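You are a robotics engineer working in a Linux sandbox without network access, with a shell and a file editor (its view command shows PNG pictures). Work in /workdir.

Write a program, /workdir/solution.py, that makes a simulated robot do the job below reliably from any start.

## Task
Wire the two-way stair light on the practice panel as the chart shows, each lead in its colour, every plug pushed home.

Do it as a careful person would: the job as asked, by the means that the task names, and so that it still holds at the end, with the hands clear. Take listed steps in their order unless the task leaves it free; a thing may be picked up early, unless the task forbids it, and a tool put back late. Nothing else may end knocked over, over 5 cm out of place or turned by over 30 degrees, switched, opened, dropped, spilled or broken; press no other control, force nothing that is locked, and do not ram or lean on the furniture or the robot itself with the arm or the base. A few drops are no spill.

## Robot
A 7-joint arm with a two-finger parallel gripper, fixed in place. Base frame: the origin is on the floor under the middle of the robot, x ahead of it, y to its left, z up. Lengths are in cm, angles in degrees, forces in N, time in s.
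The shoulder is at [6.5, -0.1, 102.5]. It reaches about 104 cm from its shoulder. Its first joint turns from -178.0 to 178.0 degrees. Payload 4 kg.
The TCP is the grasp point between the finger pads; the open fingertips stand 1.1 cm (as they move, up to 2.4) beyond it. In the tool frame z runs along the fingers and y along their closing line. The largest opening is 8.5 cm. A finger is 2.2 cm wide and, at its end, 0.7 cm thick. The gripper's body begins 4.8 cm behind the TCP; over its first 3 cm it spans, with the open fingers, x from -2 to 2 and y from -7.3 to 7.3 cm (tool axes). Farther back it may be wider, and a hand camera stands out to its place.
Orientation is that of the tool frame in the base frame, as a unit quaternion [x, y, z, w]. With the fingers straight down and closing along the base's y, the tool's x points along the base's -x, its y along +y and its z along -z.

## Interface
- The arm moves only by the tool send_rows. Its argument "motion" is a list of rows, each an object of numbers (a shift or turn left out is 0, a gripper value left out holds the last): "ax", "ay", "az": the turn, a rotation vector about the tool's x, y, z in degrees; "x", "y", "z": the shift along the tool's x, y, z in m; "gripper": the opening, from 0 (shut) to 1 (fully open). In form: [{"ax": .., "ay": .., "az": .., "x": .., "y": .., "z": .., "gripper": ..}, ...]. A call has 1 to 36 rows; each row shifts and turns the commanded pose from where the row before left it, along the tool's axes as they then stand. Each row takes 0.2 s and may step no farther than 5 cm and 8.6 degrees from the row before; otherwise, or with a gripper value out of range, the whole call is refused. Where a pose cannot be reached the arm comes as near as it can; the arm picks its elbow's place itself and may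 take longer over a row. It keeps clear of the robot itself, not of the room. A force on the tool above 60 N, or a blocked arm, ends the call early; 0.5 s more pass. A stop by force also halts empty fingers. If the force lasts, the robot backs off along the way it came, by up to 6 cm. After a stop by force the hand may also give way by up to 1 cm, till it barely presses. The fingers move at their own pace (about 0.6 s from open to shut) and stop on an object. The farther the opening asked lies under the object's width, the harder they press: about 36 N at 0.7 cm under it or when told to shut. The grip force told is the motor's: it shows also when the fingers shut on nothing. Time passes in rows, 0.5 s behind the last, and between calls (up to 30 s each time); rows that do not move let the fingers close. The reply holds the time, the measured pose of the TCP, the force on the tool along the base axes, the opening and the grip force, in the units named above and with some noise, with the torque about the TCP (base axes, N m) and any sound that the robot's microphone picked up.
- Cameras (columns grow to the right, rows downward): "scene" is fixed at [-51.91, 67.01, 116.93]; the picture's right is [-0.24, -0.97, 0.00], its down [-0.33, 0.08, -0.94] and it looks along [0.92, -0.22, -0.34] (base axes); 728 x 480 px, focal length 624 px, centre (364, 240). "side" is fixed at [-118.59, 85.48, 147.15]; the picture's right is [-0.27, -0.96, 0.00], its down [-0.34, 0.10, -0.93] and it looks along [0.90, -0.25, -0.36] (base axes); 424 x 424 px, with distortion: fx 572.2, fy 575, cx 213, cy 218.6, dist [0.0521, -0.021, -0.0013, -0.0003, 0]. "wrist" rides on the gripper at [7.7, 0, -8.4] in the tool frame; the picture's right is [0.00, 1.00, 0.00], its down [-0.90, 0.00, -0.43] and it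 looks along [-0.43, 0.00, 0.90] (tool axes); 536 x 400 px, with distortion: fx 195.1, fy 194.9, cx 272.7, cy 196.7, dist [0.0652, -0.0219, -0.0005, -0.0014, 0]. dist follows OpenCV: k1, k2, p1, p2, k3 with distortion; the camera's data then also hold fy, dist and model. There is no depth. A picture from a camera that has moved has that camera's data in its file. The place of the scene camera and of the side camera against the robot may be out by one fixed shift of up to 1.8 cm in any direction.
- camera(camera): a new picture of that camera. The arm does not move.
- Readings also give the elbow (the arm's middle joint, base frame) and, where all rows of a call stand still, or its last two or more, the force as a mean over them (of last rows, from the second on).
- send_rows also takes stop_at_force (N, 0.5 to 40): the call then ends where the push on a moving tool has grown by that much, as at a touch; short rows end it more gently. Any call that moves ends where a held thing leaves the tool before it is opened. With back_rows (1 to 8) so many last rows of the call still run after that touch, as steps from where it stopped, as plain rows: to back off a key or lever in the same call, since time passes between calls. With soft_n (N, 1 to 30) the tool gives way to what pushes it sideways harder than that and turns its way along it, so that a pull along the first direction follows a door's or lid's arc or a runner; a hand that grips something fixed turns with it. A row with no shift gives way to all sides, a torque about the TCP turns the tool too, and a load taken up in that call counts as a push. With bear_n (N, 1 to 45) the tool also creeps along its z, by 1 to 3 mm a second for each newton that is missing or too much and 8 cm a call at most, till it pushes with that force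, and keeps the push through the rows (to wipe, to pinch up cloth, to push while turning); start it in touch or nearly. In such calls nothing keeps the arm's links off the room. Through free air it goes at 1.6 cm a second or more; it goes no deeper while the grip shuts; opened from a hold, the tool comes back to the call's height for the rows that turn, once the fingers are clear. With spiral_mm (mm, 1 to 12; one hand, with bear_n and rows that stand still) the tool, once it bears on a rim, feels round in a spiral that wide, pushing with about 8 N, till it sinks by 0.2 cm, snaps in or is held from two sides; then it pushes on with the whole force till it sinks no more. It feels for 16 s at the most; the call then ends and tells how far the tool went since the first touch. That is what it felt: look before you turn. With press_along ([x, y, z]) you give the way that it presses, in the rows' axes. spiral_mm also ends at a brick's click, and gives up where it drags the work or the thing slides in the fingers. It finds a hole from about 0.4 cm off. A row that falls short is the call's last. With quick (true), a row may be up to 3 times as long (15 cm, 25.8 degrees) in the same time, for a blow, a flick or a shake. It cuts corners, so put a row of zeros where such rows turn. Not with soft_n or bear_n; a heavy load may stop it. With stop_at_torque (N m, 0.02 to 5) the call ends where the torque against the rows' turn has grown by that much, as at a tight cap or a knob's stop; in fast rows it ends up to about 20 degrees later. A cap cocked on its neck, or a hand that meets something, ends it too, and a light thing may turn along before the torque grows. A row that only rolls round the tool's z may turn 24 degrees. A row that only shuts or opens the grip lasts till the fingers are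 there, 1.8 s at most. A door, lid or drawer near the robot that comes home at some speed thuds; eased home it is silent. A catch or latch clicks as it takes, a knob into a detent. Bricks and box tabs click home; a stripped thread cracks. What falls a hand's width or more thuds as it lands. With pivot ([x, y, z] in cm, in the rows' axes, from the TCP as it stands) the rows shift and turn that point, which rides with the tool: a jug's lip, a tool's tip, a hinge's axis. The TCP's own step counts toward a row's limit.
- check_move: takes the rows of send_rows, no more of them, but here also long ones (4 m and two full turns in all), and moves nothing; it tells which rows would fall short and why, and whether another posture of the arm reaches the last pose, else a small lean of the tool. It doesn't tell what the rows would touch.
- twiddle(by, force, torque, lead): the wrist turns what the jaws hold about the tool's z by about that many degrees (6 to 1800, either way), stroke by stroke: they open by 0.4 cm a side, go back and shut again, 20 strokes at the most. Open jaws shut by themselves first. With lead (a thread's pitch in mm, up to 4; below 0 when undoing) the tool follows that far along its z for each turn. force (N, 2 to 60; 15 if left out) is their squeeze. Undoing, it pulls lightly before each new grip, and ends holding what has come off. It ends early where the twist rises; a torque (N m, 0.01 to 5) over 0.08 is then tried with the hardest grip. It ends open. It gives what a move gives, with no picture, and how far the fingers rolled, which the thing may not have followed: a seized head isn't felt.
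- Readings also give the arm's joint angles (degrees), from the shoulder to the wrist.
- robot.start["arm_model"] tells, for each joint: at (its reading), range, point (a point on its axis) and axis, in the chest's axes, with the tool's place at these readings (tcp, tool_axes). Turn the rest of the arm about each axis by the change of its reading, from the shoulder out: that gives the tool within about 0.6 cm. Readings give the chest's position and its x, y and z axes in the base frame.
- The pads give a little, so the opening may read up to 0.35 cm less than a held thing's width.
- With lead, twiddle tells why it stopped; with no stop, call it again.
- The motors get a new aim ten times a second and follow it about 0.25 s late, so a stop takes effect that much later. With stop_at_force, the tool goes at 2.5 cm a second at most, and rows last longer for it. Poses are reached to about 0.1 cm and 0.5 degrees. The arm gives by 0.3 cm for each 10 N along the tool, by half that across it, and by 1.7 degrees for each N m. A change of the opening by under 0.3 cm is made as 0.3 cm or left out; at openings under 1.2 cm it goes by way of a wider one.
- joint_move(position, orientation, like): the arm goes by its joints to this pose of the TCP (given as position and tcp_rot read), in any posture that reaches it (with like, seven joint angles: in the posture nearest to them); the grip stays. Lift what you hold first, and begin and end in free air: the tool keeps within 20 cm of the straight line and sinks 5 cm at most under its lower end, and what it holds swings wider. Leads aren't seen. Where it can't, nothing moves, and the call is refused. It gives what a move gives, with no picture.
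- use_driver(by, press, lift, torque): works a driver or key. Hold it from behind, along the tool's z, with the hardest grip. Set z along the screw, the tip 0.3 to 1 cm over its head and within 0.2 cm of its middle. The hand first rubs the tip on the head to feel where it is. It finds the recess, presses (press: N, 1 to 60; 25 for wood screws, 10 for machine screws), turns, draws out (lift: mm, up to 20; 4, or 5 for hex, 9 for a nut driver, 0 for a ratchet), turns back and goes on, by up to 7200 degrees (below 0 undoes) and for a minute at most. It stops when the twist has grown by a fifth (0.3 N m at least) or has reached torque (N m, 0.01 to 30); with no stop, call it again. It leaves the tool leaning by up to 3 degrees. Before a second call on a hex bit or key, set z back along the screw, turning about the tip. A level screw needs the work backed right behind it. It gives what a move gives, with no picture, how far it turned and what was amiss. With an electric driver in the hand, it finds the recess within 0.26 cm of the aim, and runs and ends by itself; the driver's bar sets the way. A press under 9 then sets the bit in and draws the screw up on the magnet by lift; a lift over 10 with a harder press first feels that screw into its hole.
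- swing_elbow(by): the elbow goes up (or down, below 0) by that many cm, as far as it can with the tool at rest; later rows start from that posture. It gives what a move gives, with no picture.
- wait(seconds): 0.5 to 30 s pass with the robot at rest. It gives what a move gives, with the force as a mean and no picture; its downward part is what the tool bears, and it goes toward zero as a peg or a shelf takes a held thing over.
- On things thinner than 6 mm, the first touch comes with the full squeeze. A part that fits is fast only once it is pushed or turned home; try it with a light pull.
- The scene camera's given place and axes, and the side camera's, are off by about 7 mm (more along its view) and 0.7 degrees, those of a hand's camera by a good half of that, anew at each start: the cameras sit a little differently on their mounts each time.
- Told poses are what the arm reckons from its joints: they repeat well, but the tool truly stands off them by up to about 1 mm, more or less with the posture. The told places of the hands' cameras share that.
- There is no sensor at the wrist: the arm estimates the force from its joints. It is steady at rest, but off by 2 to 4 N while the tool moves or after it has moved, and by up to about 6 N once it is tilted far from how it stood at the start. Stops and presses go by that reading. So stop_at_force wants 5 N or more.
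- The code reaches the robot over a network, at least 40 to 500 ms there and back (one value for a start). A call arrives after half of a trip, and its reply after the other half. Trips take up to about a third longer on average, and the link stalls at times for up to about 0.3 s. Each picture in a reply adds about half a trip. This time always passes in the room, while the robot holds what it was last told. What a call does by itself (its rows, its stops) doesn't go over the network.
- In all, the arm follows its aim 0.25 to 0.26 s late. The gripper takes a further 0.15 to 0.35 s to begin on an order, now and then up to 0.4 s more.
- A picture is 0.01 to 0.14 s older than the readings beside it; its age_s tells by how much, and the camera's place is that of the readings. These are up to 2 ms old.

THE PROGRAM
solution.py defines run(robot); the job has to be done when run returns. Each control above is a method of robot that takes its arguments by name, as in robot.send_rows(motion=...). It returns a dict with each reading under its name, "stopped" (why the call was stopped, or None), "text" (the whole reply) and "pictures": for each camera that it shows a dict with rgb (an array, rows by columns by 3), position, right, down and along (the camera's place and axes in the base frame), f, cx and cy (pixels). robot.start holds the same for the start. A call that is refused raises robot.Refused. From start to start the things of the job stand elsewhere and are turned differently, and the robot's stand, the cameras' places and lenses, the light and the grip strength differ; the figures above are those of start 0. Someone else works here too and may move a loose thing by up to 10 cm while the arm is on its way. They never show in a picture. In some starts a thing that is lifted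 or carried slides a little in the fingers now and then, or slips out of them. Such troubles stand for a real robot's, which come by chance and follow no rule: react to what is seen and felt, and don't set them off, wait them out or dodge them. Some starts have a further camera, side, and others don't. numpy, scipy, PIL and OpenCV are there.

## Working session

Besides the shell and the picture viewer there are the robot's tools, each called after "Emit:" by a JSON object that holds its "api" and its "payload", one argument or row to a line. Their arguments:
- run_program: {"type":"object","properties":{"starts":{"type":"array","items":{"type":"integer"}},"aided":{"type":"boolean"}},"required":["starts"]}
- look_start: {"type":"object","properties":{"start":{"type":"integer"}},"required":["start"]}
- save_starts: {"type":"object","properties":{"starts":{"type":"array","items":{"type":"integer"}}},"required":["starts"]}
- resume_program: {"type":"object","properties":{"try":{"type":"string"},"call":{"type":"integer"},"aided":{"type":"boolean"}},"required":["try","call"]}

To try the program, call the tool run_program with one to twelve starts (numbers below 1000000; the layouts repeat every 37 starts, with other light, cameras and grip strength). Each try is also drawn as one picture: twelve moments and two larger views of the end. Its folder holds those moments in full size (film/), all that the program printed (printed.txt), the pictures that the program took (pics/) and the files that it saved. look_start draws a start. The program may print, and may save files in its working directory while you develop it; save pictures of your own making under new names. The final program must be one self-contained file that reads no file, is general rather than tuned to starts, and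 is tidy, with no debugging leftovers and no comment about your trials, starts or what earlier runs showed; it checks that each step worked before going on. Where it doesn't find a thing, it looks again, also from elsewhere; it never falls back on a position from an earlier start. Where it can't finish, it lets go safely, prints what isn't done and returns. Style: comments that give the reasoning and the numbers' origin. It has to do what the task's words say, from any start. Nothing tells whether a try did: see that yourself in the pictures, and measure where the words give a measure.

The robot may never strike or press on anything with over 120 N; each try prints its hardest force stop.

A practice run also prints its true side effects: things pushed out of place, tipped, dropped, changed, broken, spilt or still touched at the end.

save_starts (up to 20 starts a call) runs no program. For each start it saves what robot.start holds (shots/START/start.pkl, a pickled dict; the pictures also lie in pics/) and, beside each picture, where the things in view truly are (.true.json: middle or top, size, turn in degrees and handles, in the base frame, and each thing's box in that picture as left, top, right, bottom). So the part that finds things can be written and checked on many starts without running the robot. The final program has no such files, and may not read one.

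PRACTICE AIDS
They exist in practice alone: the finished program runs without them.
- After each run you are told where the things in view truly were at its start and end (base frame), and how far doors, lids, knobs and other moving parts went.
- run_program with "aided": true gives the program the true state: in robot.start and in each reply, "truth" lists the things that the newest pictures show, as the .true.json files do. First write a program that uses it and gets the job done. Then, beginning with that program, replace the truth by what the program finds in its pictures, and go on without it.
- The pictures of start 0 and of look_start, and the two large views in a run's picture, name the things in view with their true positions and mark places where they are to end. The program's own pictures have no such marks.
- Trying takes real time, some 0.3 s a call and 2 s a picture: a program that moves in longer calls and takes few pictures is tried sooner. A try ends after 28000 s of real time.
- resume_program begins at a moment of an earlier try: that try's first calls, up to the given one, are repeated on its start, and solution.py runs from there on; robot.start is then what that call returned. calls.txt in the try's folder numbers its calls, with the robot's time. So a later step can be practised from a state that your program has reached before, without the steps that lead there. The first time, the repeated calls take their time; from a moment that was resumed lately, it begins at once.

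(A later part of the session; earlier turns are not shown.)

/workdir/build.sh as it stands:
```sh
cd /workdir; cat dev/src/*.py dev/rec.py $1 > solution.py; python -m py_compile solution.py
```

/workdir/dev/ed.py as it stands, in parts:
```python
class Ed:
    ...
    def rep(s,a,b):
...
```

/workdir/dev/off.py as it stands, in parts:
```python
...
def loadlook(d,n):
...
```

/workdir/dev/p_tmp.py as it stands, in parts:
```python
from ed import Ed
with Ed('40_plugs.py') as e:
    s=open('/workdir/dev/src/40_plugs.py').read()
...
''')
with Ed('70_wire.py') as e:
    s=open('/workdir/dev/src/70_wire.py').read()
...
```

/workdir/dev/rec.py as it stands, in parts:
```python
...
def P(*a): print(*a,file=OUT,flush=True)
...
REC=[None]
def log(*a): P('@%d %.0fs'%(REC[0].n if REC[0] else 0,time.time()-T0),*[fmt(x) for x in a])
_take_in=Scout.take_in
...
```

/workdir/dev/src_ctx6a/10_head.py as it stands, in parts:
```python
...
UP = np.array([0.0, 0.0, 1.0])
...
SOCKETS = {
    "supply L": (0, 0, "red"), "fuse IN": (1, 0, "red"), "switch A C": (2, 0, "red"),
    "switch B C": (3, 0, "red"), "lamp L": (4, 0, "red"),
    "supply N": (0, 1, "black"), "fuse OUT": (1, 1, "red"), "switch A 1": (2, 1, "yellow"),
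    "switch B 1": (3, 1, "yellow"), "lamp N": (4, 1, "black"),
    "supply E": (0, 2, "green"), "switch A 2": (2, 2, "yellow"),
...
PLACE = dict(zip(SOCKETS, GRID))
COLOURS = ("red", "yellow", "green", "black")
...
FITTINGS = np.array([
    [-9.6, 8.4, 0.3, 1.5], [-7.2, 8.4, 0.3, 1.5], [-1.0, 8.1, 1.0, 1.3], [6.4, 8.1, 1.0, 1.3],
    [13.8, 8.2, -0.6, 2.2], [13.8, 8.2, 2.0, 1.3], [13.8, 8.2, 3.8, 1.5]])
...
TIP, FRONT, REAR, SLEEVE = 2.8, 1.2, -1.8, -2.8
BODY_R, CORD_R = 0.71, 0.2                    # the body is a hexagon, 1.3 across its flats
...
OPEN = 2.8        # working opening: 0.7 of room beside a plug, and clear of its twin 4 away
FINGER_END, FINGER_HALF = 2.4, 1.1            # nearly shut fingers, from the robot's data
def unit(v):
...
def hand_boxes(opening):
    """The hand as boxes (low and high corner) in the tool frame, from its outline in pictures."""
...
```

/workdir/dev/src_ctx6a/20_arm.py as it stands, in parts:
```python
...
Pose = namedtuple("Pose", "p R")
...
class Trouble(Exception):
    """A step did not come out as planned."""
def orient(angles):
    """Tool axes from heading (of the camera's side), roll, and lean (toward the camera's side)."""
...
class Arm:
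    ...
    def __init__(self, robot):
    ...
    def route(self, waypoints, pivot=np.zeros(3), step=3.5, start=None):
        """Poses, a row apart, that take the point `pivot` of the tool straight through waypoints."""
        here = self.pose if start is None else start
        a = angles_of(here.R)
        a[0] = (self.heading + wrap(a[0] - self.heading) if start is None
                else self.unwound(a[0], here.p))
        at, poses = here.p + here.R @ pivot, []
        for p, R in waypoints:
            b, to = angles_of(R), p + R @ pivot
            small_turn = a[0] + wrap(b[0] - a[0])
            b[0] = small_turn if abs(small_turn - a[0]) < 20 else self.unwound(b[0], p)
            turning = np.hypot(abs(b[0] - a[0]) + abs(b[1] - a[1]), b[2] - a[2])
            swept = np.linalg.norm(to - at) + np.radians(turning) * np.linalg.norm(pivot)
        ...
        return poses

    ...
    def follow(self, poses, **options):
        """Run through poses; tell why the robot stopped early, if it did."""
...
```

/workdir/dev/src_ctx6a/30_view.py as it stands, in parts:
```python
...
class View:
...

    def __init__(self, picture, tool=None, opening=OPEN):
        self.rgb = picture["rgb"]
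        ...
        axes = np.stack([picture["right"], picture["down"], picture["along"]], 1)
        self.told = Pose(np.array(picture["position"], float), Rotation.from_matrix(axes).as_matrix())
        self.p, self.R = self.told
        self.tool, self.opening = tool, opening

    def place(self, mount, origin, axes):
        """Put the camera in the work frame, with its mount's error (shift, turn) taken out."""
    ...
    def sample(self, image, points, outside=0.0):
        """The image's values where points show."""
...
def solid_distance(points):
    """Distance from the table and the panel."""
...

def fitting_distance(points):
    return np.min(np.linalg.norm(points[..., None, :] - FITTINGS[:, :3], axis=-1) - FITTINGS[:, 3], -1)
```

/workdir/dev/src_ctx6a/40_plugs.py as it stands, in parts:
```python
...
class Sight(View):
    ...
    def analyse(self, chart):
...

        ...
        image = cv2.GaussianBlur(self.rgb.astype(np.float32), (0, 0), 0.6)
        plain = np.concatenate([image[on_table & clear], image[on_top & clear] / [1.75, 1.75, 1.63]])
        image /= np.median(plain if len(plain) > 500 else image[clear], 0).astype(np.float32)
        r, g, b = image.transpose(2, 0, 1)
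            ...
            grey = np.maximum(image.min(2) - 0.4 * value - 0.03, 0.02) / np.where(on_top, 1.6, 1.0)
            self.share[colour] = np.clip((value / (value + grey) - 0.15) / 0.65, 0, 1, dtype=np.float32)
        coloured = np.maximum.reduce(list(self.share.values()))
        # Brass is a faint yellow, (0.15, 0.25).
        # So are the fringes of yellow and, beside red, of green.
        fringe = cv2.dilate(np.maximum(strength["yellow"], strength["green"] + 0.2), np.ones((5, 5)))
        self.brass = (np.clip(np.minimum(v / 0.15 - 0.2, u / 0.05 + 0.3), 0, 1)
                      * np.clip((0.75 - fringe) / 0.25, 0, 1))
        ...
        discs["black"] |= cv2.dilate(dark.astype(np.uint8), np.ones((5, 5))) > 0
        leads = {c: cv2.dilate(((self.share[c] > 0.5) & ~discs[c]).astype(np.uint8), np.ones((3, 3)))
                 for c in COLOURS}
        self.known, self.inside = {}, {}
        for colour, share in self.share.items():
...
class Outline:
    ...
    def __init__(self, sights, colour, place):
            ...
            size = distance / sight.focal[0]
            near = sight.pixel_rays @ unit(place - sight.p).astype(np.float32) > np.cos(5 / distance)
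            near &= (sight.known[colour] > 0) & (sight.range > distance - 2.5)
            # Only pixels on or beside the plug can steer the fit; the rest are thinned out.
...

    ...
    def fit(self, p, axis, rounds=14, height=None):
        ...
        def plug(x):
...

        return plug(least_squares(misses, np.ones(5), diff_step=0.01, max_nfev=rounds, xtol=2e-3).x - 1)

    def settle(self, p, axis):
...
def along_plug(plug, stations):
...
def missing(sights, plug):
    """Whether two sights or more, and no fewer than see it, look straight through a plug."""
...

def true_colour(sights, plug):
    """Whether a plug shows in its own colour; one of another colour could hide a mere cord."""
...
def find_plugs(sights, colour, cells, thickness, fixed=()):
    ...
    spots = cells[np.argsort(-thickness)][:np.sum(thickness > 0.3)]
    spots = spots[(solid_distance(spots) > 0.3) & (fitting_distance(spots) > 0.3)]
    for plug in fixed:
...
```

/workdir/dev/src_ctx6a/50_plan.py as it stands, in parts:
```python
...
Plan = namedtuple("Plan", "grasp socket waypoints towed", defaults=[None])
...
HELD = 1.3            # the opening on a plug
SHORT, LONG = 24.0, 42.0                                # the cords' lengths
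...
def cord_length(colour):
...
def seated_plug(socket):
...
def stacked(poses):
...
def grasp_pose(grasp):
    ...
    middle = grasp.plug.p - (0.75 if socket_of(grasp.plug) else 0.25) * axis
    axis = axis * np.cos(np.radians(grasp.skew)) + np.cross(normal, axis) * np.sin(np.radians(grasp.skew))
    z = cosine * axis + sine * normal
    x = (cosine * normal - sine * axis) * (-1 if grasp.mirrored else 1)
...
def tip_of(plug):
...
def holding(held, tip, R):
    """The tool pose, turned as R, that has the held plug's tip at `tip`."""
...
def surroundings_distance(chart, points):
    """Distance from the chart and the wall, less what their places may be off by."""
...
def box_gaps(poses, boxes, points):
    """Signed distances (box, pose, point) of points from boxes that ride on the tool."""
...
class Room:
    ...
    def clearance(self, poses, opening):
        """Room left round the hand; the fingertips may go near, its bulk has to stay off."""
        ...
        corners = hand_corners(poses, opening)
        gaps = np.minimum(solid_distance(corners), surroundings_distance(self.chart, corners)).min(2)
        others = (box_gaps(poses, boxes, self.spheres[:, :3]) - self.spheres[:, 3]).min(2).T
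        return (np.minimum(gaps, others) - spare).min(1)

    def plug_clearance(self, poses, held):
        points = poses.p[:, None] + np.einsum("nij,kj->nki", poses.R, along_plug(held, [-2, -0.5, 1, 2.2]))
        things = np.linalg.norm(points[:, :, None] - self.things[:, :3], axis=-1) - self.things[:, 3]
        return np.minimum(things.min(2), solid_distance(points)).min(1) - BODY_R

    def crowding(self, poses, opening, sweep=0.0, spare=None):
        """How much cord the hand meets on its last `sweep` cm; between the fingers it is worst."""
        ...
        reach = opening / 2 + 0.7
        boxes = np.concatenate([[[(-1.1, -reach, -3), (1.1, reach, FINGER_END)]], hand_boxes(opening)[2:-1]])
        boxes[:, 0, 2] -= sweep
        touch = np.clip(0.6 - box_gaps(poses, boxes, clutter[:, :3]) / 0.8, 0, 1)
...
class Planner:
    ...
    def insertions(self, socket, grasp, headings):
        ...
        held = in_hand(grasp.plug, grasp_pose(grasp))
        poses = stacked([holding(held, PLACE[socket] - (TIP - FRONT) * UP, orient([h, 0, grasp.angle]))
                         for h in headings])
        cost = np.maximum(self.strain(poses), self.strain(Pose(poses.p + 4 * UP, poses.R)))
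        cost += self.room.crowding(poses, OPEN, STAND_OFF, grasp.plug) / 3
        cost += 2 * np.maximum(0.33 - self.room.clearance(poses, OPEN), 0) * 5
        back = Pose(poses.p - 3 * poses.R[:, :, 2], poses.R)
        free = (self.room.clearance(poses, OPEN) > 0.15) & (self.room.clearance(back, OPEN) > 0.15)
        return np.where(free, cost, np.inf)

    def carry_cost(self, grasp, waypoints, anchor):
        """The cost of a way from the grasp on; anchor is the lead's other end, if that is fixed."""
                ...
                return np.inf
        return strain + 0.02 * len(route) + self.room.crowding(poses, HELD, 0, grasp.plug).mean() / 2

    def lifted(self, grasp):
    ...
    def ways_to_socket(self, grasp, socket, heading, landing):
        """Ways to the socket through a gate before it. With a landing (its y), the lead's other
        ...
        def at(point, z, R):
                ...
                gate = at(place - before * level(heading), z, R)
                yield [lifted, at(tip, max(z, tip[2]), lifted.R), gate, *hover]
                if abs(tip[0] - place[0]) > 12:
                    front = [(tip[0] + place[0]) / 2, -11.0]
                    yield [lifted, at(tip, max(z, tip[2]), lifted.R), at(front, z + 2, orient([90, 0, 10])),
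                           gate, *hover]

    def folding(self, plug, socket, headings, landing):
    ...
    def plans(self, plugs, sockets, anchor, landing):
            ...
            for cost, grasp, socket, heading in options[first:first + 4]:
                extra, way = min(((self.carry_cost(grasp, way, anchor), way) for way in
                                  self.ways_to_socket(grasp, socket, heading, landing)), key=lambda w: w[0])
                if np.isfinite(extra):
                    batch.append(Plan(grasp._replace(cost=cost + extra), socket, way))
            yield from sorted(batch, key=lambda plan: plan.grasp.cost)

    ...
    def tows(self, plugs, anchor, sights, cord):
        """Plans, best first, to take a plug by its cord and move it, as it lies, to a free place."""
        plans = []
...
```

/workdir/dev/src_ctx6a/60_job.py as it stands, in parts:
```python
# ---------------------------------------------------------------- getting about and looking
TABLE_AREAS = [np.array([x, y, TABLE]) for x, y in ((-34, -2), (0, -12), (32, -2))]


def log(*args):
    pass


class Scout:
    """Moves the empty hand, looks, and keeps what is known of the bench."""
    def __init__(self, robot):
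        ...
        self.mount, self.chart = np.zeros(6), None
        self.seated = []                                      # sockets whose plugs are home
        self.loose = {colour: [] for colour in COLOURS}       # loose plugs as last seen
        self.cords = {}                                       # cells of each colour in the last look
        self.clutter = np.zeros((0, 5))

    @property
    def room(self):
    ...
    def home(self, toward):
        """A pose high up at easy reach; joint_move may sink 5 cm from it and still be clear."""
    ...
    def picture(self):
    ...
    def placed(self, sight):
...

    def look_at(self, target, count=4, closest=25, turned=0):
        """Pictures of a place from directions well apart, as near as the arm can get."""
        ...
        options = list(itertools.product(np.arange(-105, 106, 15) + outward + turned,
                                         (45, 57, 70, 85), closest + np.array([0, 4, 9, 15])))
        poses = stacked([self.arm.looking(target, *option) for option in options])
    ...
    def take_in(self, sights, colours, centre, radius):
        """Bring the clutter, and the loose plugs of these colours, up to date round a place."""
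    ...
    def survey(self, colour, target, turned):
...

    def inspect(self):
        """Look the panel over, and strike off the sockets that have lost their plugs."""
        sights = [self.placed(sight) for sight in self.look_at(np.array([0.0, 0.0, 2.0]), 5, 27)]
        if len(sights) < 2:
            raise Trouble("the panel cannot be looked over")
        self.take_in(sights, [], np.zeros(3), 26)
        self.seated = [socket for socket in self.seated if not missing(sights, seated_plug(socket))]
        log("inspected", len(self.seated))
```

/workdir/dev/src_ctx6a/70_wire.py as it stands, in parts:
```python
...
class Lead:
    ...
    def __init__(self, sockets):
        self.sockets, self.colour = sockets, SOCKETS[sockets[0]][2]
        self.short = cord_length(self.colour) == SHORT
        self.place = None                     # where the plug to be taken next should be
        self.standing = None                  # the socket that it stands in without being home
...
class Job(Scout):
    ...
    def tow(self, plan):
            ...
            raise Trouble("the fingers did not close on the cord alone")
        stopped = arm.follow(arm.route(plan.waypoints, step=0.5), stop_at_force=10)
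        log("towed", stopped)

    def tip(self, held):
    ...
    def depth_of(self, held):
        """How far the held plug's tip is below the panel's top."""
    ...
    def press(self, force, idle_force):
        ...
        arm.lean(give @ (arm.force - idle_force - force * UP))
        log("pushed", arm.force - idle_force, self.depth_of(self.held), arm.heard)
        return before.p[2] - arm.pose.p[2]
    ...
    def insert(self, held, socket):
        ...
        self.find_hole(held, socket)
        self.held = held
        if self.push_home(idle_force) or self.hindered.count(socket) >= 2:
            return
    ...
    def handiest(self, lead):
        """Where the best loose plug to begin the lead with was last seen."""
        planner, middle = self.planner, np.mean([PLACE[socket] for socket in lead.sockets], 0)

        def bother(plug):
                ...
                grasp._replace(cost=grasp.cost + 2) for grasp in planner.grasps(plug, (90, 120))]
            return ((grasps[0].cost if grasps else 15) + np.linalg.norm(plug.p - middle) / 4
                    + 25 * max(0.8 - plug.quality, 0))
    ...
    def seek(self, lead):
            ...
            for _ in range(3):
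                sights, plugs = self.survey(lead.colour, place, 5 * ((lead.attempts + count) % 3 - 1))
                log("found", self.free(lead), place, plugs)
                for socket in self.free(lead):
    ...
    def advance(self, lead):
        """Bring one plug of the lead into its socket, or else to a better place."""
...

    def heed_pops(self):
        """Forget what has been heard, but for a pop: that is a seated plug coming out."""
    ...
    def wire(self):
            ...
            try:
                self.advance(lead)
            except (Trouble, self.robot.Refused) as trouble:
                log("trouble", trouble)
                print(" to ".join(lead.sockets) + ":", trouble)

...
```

```bash
cd /workdir/dev; cat > e1.py <<'EOF'
from ed import Ed
with Ed('20_arm.py') as e:
    e.rep('"""Poses, a row apart, that take the point `pivot` of the tool straight through waypoints."""','"""Poses, a row apart, that take the tool\'s point `pivot` straight through waypoints."""')
with Ed('30_view.py') as e:
    e.rep('''    def __init__(self, picture, tool=None, opening=OPEN):''','''    def __init__(self, picture):''')
    e.rep('''        self.told = Pose(np.array(picture["position"], float), Rotation.from_matrix(axes).as_matrix())
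''','''        squared = Rotation.from_matrix(axes).as_matrix()
        self.told = Pose(np.array(picture["position"], float), squared)
''')
    e.rep('''        self.tool, self.opening = tool, opening
''','')
    e.rep('''def fitting_distance(points):
    return np.min(np.linalg.norm(points[..., None, :] - FITTINGS[:, :3], axis=-1) - FITTINGS[:, 3], -1)
''','''def sphere_distance(points, spheres):
    """Distance from the nearest of some spheres (x, y, z, radius)."""
    gaps = np.linalg.norm(points[..., None, :] - spheres[:, :3], axis=-1) - spheres[:, 3]
    return gaps.min(-1)
''')
with Ed('40_plugs.py') as e:
    e.rep('''        plain = np.concatenate([image[on_table & clear], image[on_top & clear] / [1.75, 1.75, 1.63]])
''','''        plain = np.r_[image[on_table & clear], image[on_top & clear] / [1.75, 1.75, 1.63]]
''')
    e.rep('''            self.share[colour] = np.clip((value / (value + grey) - 0.15) / 0.65, 0, 1, dtype=np.float32)
''','''            share = value / (value + grey)
            self.share[colour] = np.clip((share - 0.15) / 0.65, 0, 1, dtype=np.float32)
''')
    e.rep('''        # Brass is a faint yellow, (0.15, 0.25).
        # So are the fringes of yellow and, beside red, of green.
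        fringe = cv2.dilate(np.maximum(strength["yellow"], strength["green"] + 0.2), np.ones((5, 5)))
''','''        # Brass is a faint yellow, (0.15, 0.25); so are the blurred fringes of yellow and green.
        fringe = np.maximum(strength["yellow"], strength["green"] + 0.2)
        fringe = cv2.dilate(fringe, np.ones((5, 5)))
''')
    e.rep('''        leads = {c: cv2.dilate(((self.share[c] > 0.5) & ~discs[c]).astype(np.uint8), np.ones((3, 3)))
                 for c in COLOURS}
''','''        leads = {c: cv2.dilate(np.uint8((self.share[c] > 0.5) & ~discs[c]), np.ones((3, 3)))
                 for c in COLOURS}
''')
    e.rep('''            near = sight.pixel_rays @ unit(place - sight.p).astype(np.float32) > np.cos(5 / distance)
''','''            near = sight.pixel_rays @ np.float32(unit(place - sight.p)) > np.cos(5 / distance)
''')
    e.rep('''        return plug(least_squares(misses, np.ones(5), diff_step=0.01, max_nfev=rounds, xtol=2e-3).x - 1)
''','''        # The solver sizes its first steps by the start values, so those are ones, not zeros.
        best = least_squares(misses, np.ones(5), diff_step=0.01, max_nfev=rounds, xtol=2e-3)
        return plug(best.x - 1)
''')
    e.rep("(fitting_distance(spots) > 0.3)","(sphere_distance(spots, FITTINGS) > 0.3)")
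    e.rep('''def true_colour(''','''def height_over_home(sights, socket):
    """How far a red or yellow plug stands out of its socket; 0 if the sights cannot tell.

    The gauge is the near edge of the body's rear face, which is lit from above: at home that
    step in brightness lies 2.84 over the panel. Views steeper than 52 degrees blur it.
    """
    colour, heights, found = SOCKETS[socket][2], np.arange(-0.55, 0.8, 0.05), []
    for sight in sights:
        toward = unit(sight.p - PLACE[socket] - 3 * UP)
        near = unit(toward * [1, 1, 0])
        strip = (PLACE[socket] + BODY_R * near + np.multiply.outer(2.84 + heights, UP)[:, None]
                 + np.multiply.outer(np.linspace(-0.2, 0.2, 9), np.cross(near, UP)))
        light = np.convolve(sight.sample(sight.rgb, strip).max(2).mean(1), [1, 2, 1], "valid") + 1
        step = (light[2:] - light[:-2]) / light[1:-1]
        in_view = sight.sample(sight.share[colour] * sight.known[colour], strip[2:-4]).min() > 0.6
        if in_view and toward[2] < np.sin(np.radians(52)) and step.max() > 0.03:
            found.append(heights[2 + step.argmax()])
    return np.median(found) if len(found) > 1 else 0.0


def true_colour(''')
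with Ed('50_plan.py') as e:
    e.rep('''    axis = axis * np.cos(np.radians(grasp.skew)) + np.cross(normal, axis) * np.sin(np.radians(grasp.skew))
''','''    skew = np.radians(grasp.skew)
    axis = axis * np.cos(skew) + np.cross(normal, axis) * np.sin(skew)
''')
    e.rep('''        gaps = np.minimum(solid_distance(corners), surroundings_distance(self.chart, corners)).min(2)
        others = (box_gaps(poses, boxes, self.spheres[:, :3]) - self.spheres[:, 3]).min(2).T
        return (np.minimum(gaps, others) - spare).min(1)
''','''        gaps = np.minimum(solid_distance(corners), surroundings_distance(self.chart, corners))
        others = (box_gaps(poses, boxes, self.spheres[:, :3]) - self.spheres[:, 3]).min(2).T
        return (np.minimum(gaps.min(2), others) - spare).min(1)
''')
    e.rep('''        points = poses.p[:, None] + np.einsum("nij,kj->nki", poses.R, along_plug(held, [-2, -0.5, 1, 2.2]))
        things = np.linalg.norm(points[:, :, None] - self.things[:, :3], axis=-1) - self.things[:, 3]
        return np.minimum(things.min(2), solid_distance(points)).min(1) - BODY_R
''','''        """Room left round the plug in the fingers."""
        line = along_plug(held, [-2, -0.5, 1, 2.2])
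        points = poses.p[:, None] + np.einsum("nij,kj->nki", poses.R, line)
        gaps = np.minimum(sphere_distance(points, self.things), solid_distance(points))
        return gaps.min(1) - BODY_R
''')
    e.rep('''        boxes = np.concatenate([[[(-1.1, -reach, -3), (1.1, reach, FINGER_END)]], hand_boxes(opening)[2:-1]])
''','''        jaws = [(-FINGER_HALF, -reach, -3), (FINGER_HALF, reach, FINGER_END)]
        boxes = np.concatenate([[jaws], hand_boxes(opening)[2:-1]])
''')
    e.rep('''        poses = stacked([holding(held, PLACE[socket] - (TIP - FRONT) * UP, orient([h, 0, grasp.angle]))
                         for h in headings])
''','''        tip = tip_of(seated_plug(socket))
        poses = stacked([holding(held, tip, orient([h, 0, grasp.angle])) for h in headings])
''')
    e.rep('''        cost += 2 * np.maximum(0.33 - self.room.clearance(poses, OPEN), 0) * 5
        back = Pose(poses.p - 3 * poses.R[:, :, 2], poses.R)
        free = (self.room.clearance(poses, OPEN) > 0.15) & (self.room.clearance(back, OPEN) > 0.15)
        return np.where(free, cost, np.inf)
''','''        room = self.room.clearance(poses, OPEN)
        behind = self.room.clearance(Pose(poses.p - 3 * poses.R[:, :, 2], poses.R), OPEN)
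        cost += 10 * np.maximum(0.33 - room, 0)
        return np.where(np.minimum(room, behind) > 0.15, cost, np.inf)
''')
    e.rep('''        return strain + 0.02 * len(route) + self.room.crowding(poses, HELD, 0, grasp.plug).mean() / 2
''','''        crowding = self.room.crowding(poses, HELD, 0, grasp.plug).mean()
        return strain + 0.02 * len(route) + crowding / 2
''')
    e.rep('''                yield [lifted, at(tip, max(z, tip[2]), lifted.R), gate, *hover]
                if abs(tip[0] - place[0]) > 12:
                    front = [(tip[0] + place[0]) / 2, -11.0]
                    yield [lifted, at(tip, max(z, tip[2]), lifted.R), at(front, z + 2, orient([90, 0, 10])),
                           gate, *hover]
''','''                up = at(tip, max(z, tip[2]), lifted.R)
                yield [lifted, up, gate, *hover]
                if abs(tip[0] - place[0]) > 12:
                    # A far way may go round the front of the panel, past the finished leads.
                    front = at([(tip[0] + place[0]) / 2, -11.0], z + 2, orient([90, 0, 10]))
                    yield [lifted, up, front, gate, *hover]
''')
    e.rep('''                extra, way = min(((self.carry_cost(grasp, way, anchor), way) for way in
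                                  self.ways_to_socket(grasp, socket, heading, landing)), key=lambda w: w[0])
                if np.isfinite(extra):
                    batch.append(Plan(grasp._replace(cost=cost + extra), socket, way))
''','''                ways = list(self.ways_to_socket(grasp, socket, heading, landing))
                costs = [cost + self.carry_cost(grasp, way, anchor) for way in ways]
                best = np.argmin(costs)
                if np.isfinite(costs[best]):
                    batch.append(Plan(grasp._replace(cost=costs[best]), socket, ways[best]))
''')
    e.rep('"""Plans, best first, to take a plug by its cord and move it, as it lies, to a free place."""','"""Plans, best first, to take a plug by its cord and draw it to a free place."""')
with Ed('60_job.py') as e:
    e.rep('''        self.seated = []                                      # sockets whose plugs are home
        self.loose = {colour: [] for colour in COLOURS}       # loose plugs as last seen
        self.cords = {}                                       # cells of each colour in the last look
        self.clutter = np.zeros((0, 5))
''','''        self.seated = []                                    # sockets whose plugs are home
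        self.loose = {colour: [] for colour in COLOURS}     # loose plugs as last seen
        self.cords = {}                                     # each colour's cells in the last look
        self.clutter = np.zeros((0, 5))                     # lumps of all leads on the bench
''')
    e.rep('''    def inspect(self):
        """Look the panel over, and strike off the sockets that have lost their plugs."""
        sights = [self.placed(sight) for sight in self.look_at(np.array([0.0, 0.0, 2.0]), 5, 27)]
        if len(sights) < 2:
            raise Trouble("the panel cannot be looked over")
        self.take_in(sights, [], np.zeros(3), 26)
        self.seated = [socket for socket in self.seated if not missing(sights, seated_plug(socket))]
        log("inspected", len(self.seated))
''','''    def inspect(self, place=np.zeros(3)):
        """Look the panel over, and strike off the sockets that have lost their plugs."""
        sights = [self.placed(sight) for sight in self.look_at(place + 2 * UP, 5, 27)]
        if len(sights) < 2:
            raise Trouble("the panel cannot be looked over")
        self.take_in(sights, [], place, 26)
        self.seated = [socket for socket in self.seated if not missing(sights, seated_plug(socket))]
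        log("inspected", len(self.seated))
        return sights
''')
with Ed('70_wire.py') as e:
    e.rep('''                sights, plugs = self.survey(lead.colour, place, 5 * ((lead.attempts + count) % 3 - 1))
''','''                turned = 5 * ((lead.attempts + count) % 3 - 1)        # no look twice the same
                sights, plugs = self.survey(lead.colour, place, turned)
''')
    e.rep('''        stopped = arm.follow(arm.route(plan.waypoints, step=0.5), stop_at_force=10)
        log("towed", stopped)
''','''        arm.follow(arm.route(plan.waypoints, step=0.5), stop_at_force=10)
        log("towed", arm.reading["stopped"])
''')
    e.rep('''        self.held = held
''','''        log("held", held)
''')
    e.rep("self.depth_of(self.held)","self.depth_of(HELD_PLUG[0])")
    e.rep('''    def heed_pops(self):''','''    def gauge(self, lead):
        """Have a plug of a short lead put in anew, twice at most, if it does not stay quite home.

        It can snap in over its own folded cord, which then lifts it by the catch's play of 0.3.
        """
        sights = self.inspect(lead.middle)
        for socket in lead.sockets:
            log("height", socket, height_over_home(sights, socket))
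            if (not self.free(lead) and self.hindered.count(socket) < 2
                    and height_over_home(sights, socket) > 0.21):
                self.hindered.append(socket)
                self.seated.remove(socket)
                lead.place, lead.standing = PLACE[socket], socket
                raise Trouble("a plug is not quite home")

    def heed_pops(self):''')
    e.rep('''                self.advance(lead)
''','''                self.advance(lead)
                if lead.short and not self.free(lead):
                    self.gauge(lead)
''')
    e.rep('''        self.short = cord_length(self.colour) == SHORT
''','''        self.middle = np.mean([PLACE[socket] for socket in sockets], 0)
        self.short = cord_length(self.colour) == SHORT
''')
    e.rep('''        planner, middle = self.planner, np.mean([PLACE[socket] for socket in lead.sockets], 0)
''','''        planner = self.planner
''')
    e.rep("np.linalg.norm(plug.p - middle) / 4","np.linalg.norm(plug.p - lead.middle) / 4")
EOF
python e1.py; python - <<'EOF'
s=open('/workdir/dev/rec.py').read()
s=s.replace("def log(*a): P(","HELD_PLUG=[None]\ndef log(*a):\n    if a[0]=='held': HELD_PLUG[0]=a[1]; return\n    P(")
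open('/workdir/dev/rec.py','w').write(s)
EOF
awk 'length>100{print FILENAME": "FNR": "$0}' src/*.py; grep -n "\.tool\b\|View(.*,.*)" src/*.py
cat > tg.py <<'EOF'
from off import *
for run,ns in (('020_start21',(103,124,292,318,383,461)),('019_start26',(292,324,361,398,428,603)),('019_start4',(254,317,379,548)),('019_start23',(296,391,426,636))):
    for n in ns:
        job,vs,L=loadlook(run,n)
        print(run,n,{s[-6:]:round(float(height_over_home(vs,s)),2) for s in L['seated'] if SOCKETS[s][2] in('red','yellow') and height_over_home(vs,s)!=0})
EOF
python tg.py
```

```text
020_start21 103 {'lamp L': 0.1}
020_start21 124 {'lamp L': 0.3}
020_start21 292 {'lamp L': 0.25, 'ch B C': 0.0, 'ch A 1': 0.05}
020_start21 318 {'lamp L': 0.3, 'ch B C': 0.0, 'ch A 1': -0.05}
020_start21 383 {'lamp L': 0.3, 'ch B C': -0.02, 'ch A 1': 0.0, 'ch B 1': -0.05}
020_start21 461 {'lamp L': 0.3, 'ch B C': 0.0, 'ch A 1': 0.0, 'ch B 1': 0.0}
019_start26 292 {'pply L': -0.05, 'use IN': -0.05, 'ch B C': 0.0, 'lamp L': 0.0, 'se OUT': 0.1}
019_start26 324 {'use IN': -0.1, 'ch B C': 0.0, 'lamp L': -0.05, 'se OUT': 0.3, 'ch A C': -0.05}
019_start26 361 {'pply L': -0.05, 'use IN': -0.05, 'ch B C': -0.05, 'se OUT': 0.25, 'ch A C': 0.0, 'ch B 1': -0.05}
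019_start26 398 {'pply L': -0.1, 'use IN': -0.02, 'se OUT': 0.3, 'ch A C': -0.07, 'ch B 1': 0.05, 'ch A 1': 0.0}
019_start26 428 {'pply L': -0.02, 'use IN': -0.07, 'ch B C': -0.02, 'lamp L': 0.03, 'se OUT': 0.3, 'ch A C': -0.05, 'ch B 1': -0.02, 'ch A 1': 0.0, 'ch A 2': 0.13}
019_start26 603 {'ch B C': -0.02, 'lamp L': 0.1, 'ch B 1': -0.17, 'ch A 1': 0.08, 'ch A 2': 0.13, 'ch B 2': -0.02}
019_start4 254 {'use IN': 0.05, 'pply L': 0.0, 'lamp L': -0.2, 'ch B C': 0.0, 'se OUT': 0.0}
019_start4 317 {'use IN': -0.05, 'pply L': -0.05, 'lamp L': -0.05, 'ch B C': -0.05, 'se OUT': -0.1, 'ch A C': 0.0, 'ch A 1': -0.05}
019_start4 379 {'use IN': -0.02, 'pply L': 0.0, 'lamp L': 0.0, 'ch B C': -0.05, 'se OUT': 0.0, 'ch A C': 0.05, 'ch A 1': 0.0, 'ch B 1': 0.0, 'ch B 2': -0.05}
019_start4 548 {'use IN': 0.1, 'pply L': 0.03, 'lamp L': 0.13, 'ch B C': 0.05, 'ch A 1': 0.43, 'ch B 1': 0.25, 'ch B 2': 0.23}
019_start23 296 {'use IN': 0.03, 'pply L': 0.15, 'ch B C': 0.05, 'lamp L': 0.0}
019_start23 391 {'use IN': 0.0, 'pply L': 0.13, 'ch B C': 0.05, 'lamp L': 0.08, 'ch A C': 0.0, 'ch B 1': 0.03}
019_start23 426 {'use IN': 0.03, 'pply L': 0.15, 'se OUT': 0.0, 'ch A C': 0.0, 'ch B 1': -0.05, 'ch A 1': 0.05}
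019_start23 636 {'ch B C': 0.03, 'lamp L': 0.03, 'ch B 1': 0.03, 'ch B 2': 0.03}
```

```bash
cd /workdir/dev; cat > tg2.py <<'EOF'
from off import *
job,vs,L=loadlook('019_start4',548)
for s in ('switch A 1','switch B 1','switch B 2','fuse IN','lamp L'):
    print(s,[(round(float(height_over_home([v,v],s)),2),round(np.degrees(np.arcsin(unit(v.p-PLACE[s]-3*UP)[2])))) for v in vs])
EOF
python tg2.py; python crops.py 4 019_start4:548:0,0,2 019_start4:548:7.4,0,2
```

```text
switch A 1 [(0.0, 84), (0.55, 43), (0.3, 43), (0.0, 55), (0.0, 55)]
switch B 1 [(0.0, 72), (0.0, 48), (0.2, 37), (0.3, 47), (0.0, 57)]
switch B 2 [(0.0, 73), (0.0, 54), (0.2, 39), (0.25, 46), (0.0, 65)]
fuse IN [(0.0, 69), (0.1, 34), (0.2, 45), (0.0, 66), (0.0, 44)]
lamp L [(0.0, 57), (0.0, 43), (0.15, 31), (0.1, 40), (0.0, 47)]
```

View /workdir/v/a.png

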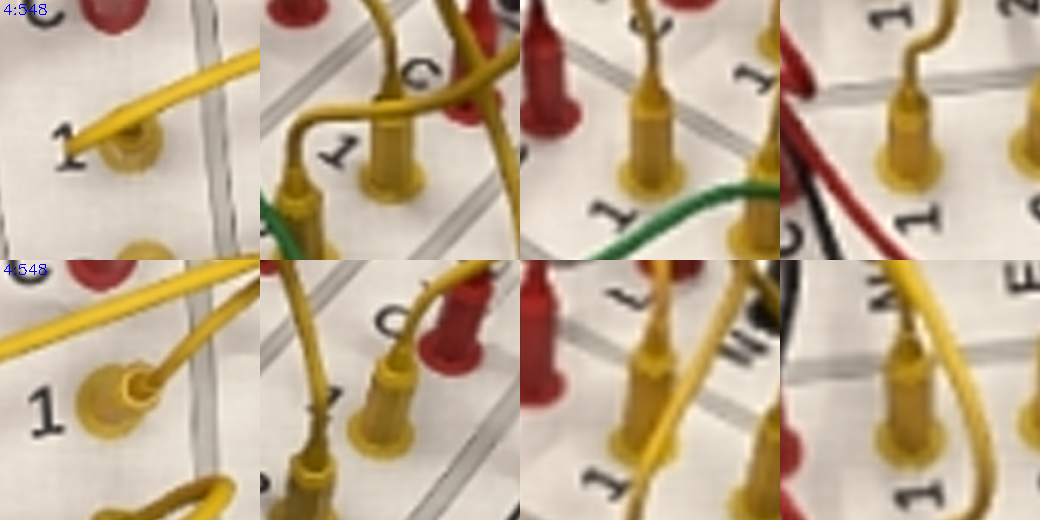

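```bash
cd /workdir/dev; cat > e2.py <<'EOF'
from ed import Ed
with Ed('40_plugs.py') as e:
    e.rep("return np.median(found) if len(found) > 1 else 0.0","return np.median(found) if len(found) > 2 else 0.0")
with Ed('60_job.py') as e:
    e.rep("def look_at(self, target, count=4, closest=25, turned=0):","def look_at(self, target, count=4, closest=25, turned=0, elevations=ELEVATIONS):")
    e.rep("(45, 57, 70, 85), closest","elevations, closest")
    e.rep('''((-34, -2), (0, -12), (32, -2))]
''','''((-34, -2), (0, -12), (32, -2))]
ELEVATIONS = (45, 57, 70, 85)                 # of the hand camera's looks
''')
    e.rep("def inspect(self, place=np.zeros(3)):","def inspect(self, place=np.zeros(3), elevations=ELEVATIONS):")
    e.rep("        sights = [self.placed(sight) for sight in self.look_at(place + 2 * UP, 5, 27)]\n","        sights = list(map(self.placed, self.look_at(place + 2 * UP, 5, 27, 0, elevations)))\n")
with Ed('70_wire.py') as e:
    e.rep("self.inspect(lead.middle)","self.inspect(lead.middle, (40, 48))")
EOF
python e2.py; cd ..; cat > final.sh <<'EOF'
cd /workdir; python - <<'PY'
import glob,re
s=''.join(open(f).read() for f in sorted(glob.glob('dev/src/*.py')))
s=s.replace('def log(*args):\n    pass\n\n\n','')
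s=''.join(l for l in s.splitlines(True) if not re.match(r'\s*log\(',l))
assert 'log(' not in s and 'HELD_PLUG' not in s
open('solution.py','w').write(s)
PY
python -m py_compile solution.py; wc -l solution.py
EOF
sh final.sh; sh build.sh; awk 'length>100{print FILENAME": "FNR": "$0}' dev/src/*.py
```

```text
1910 solution.py
```

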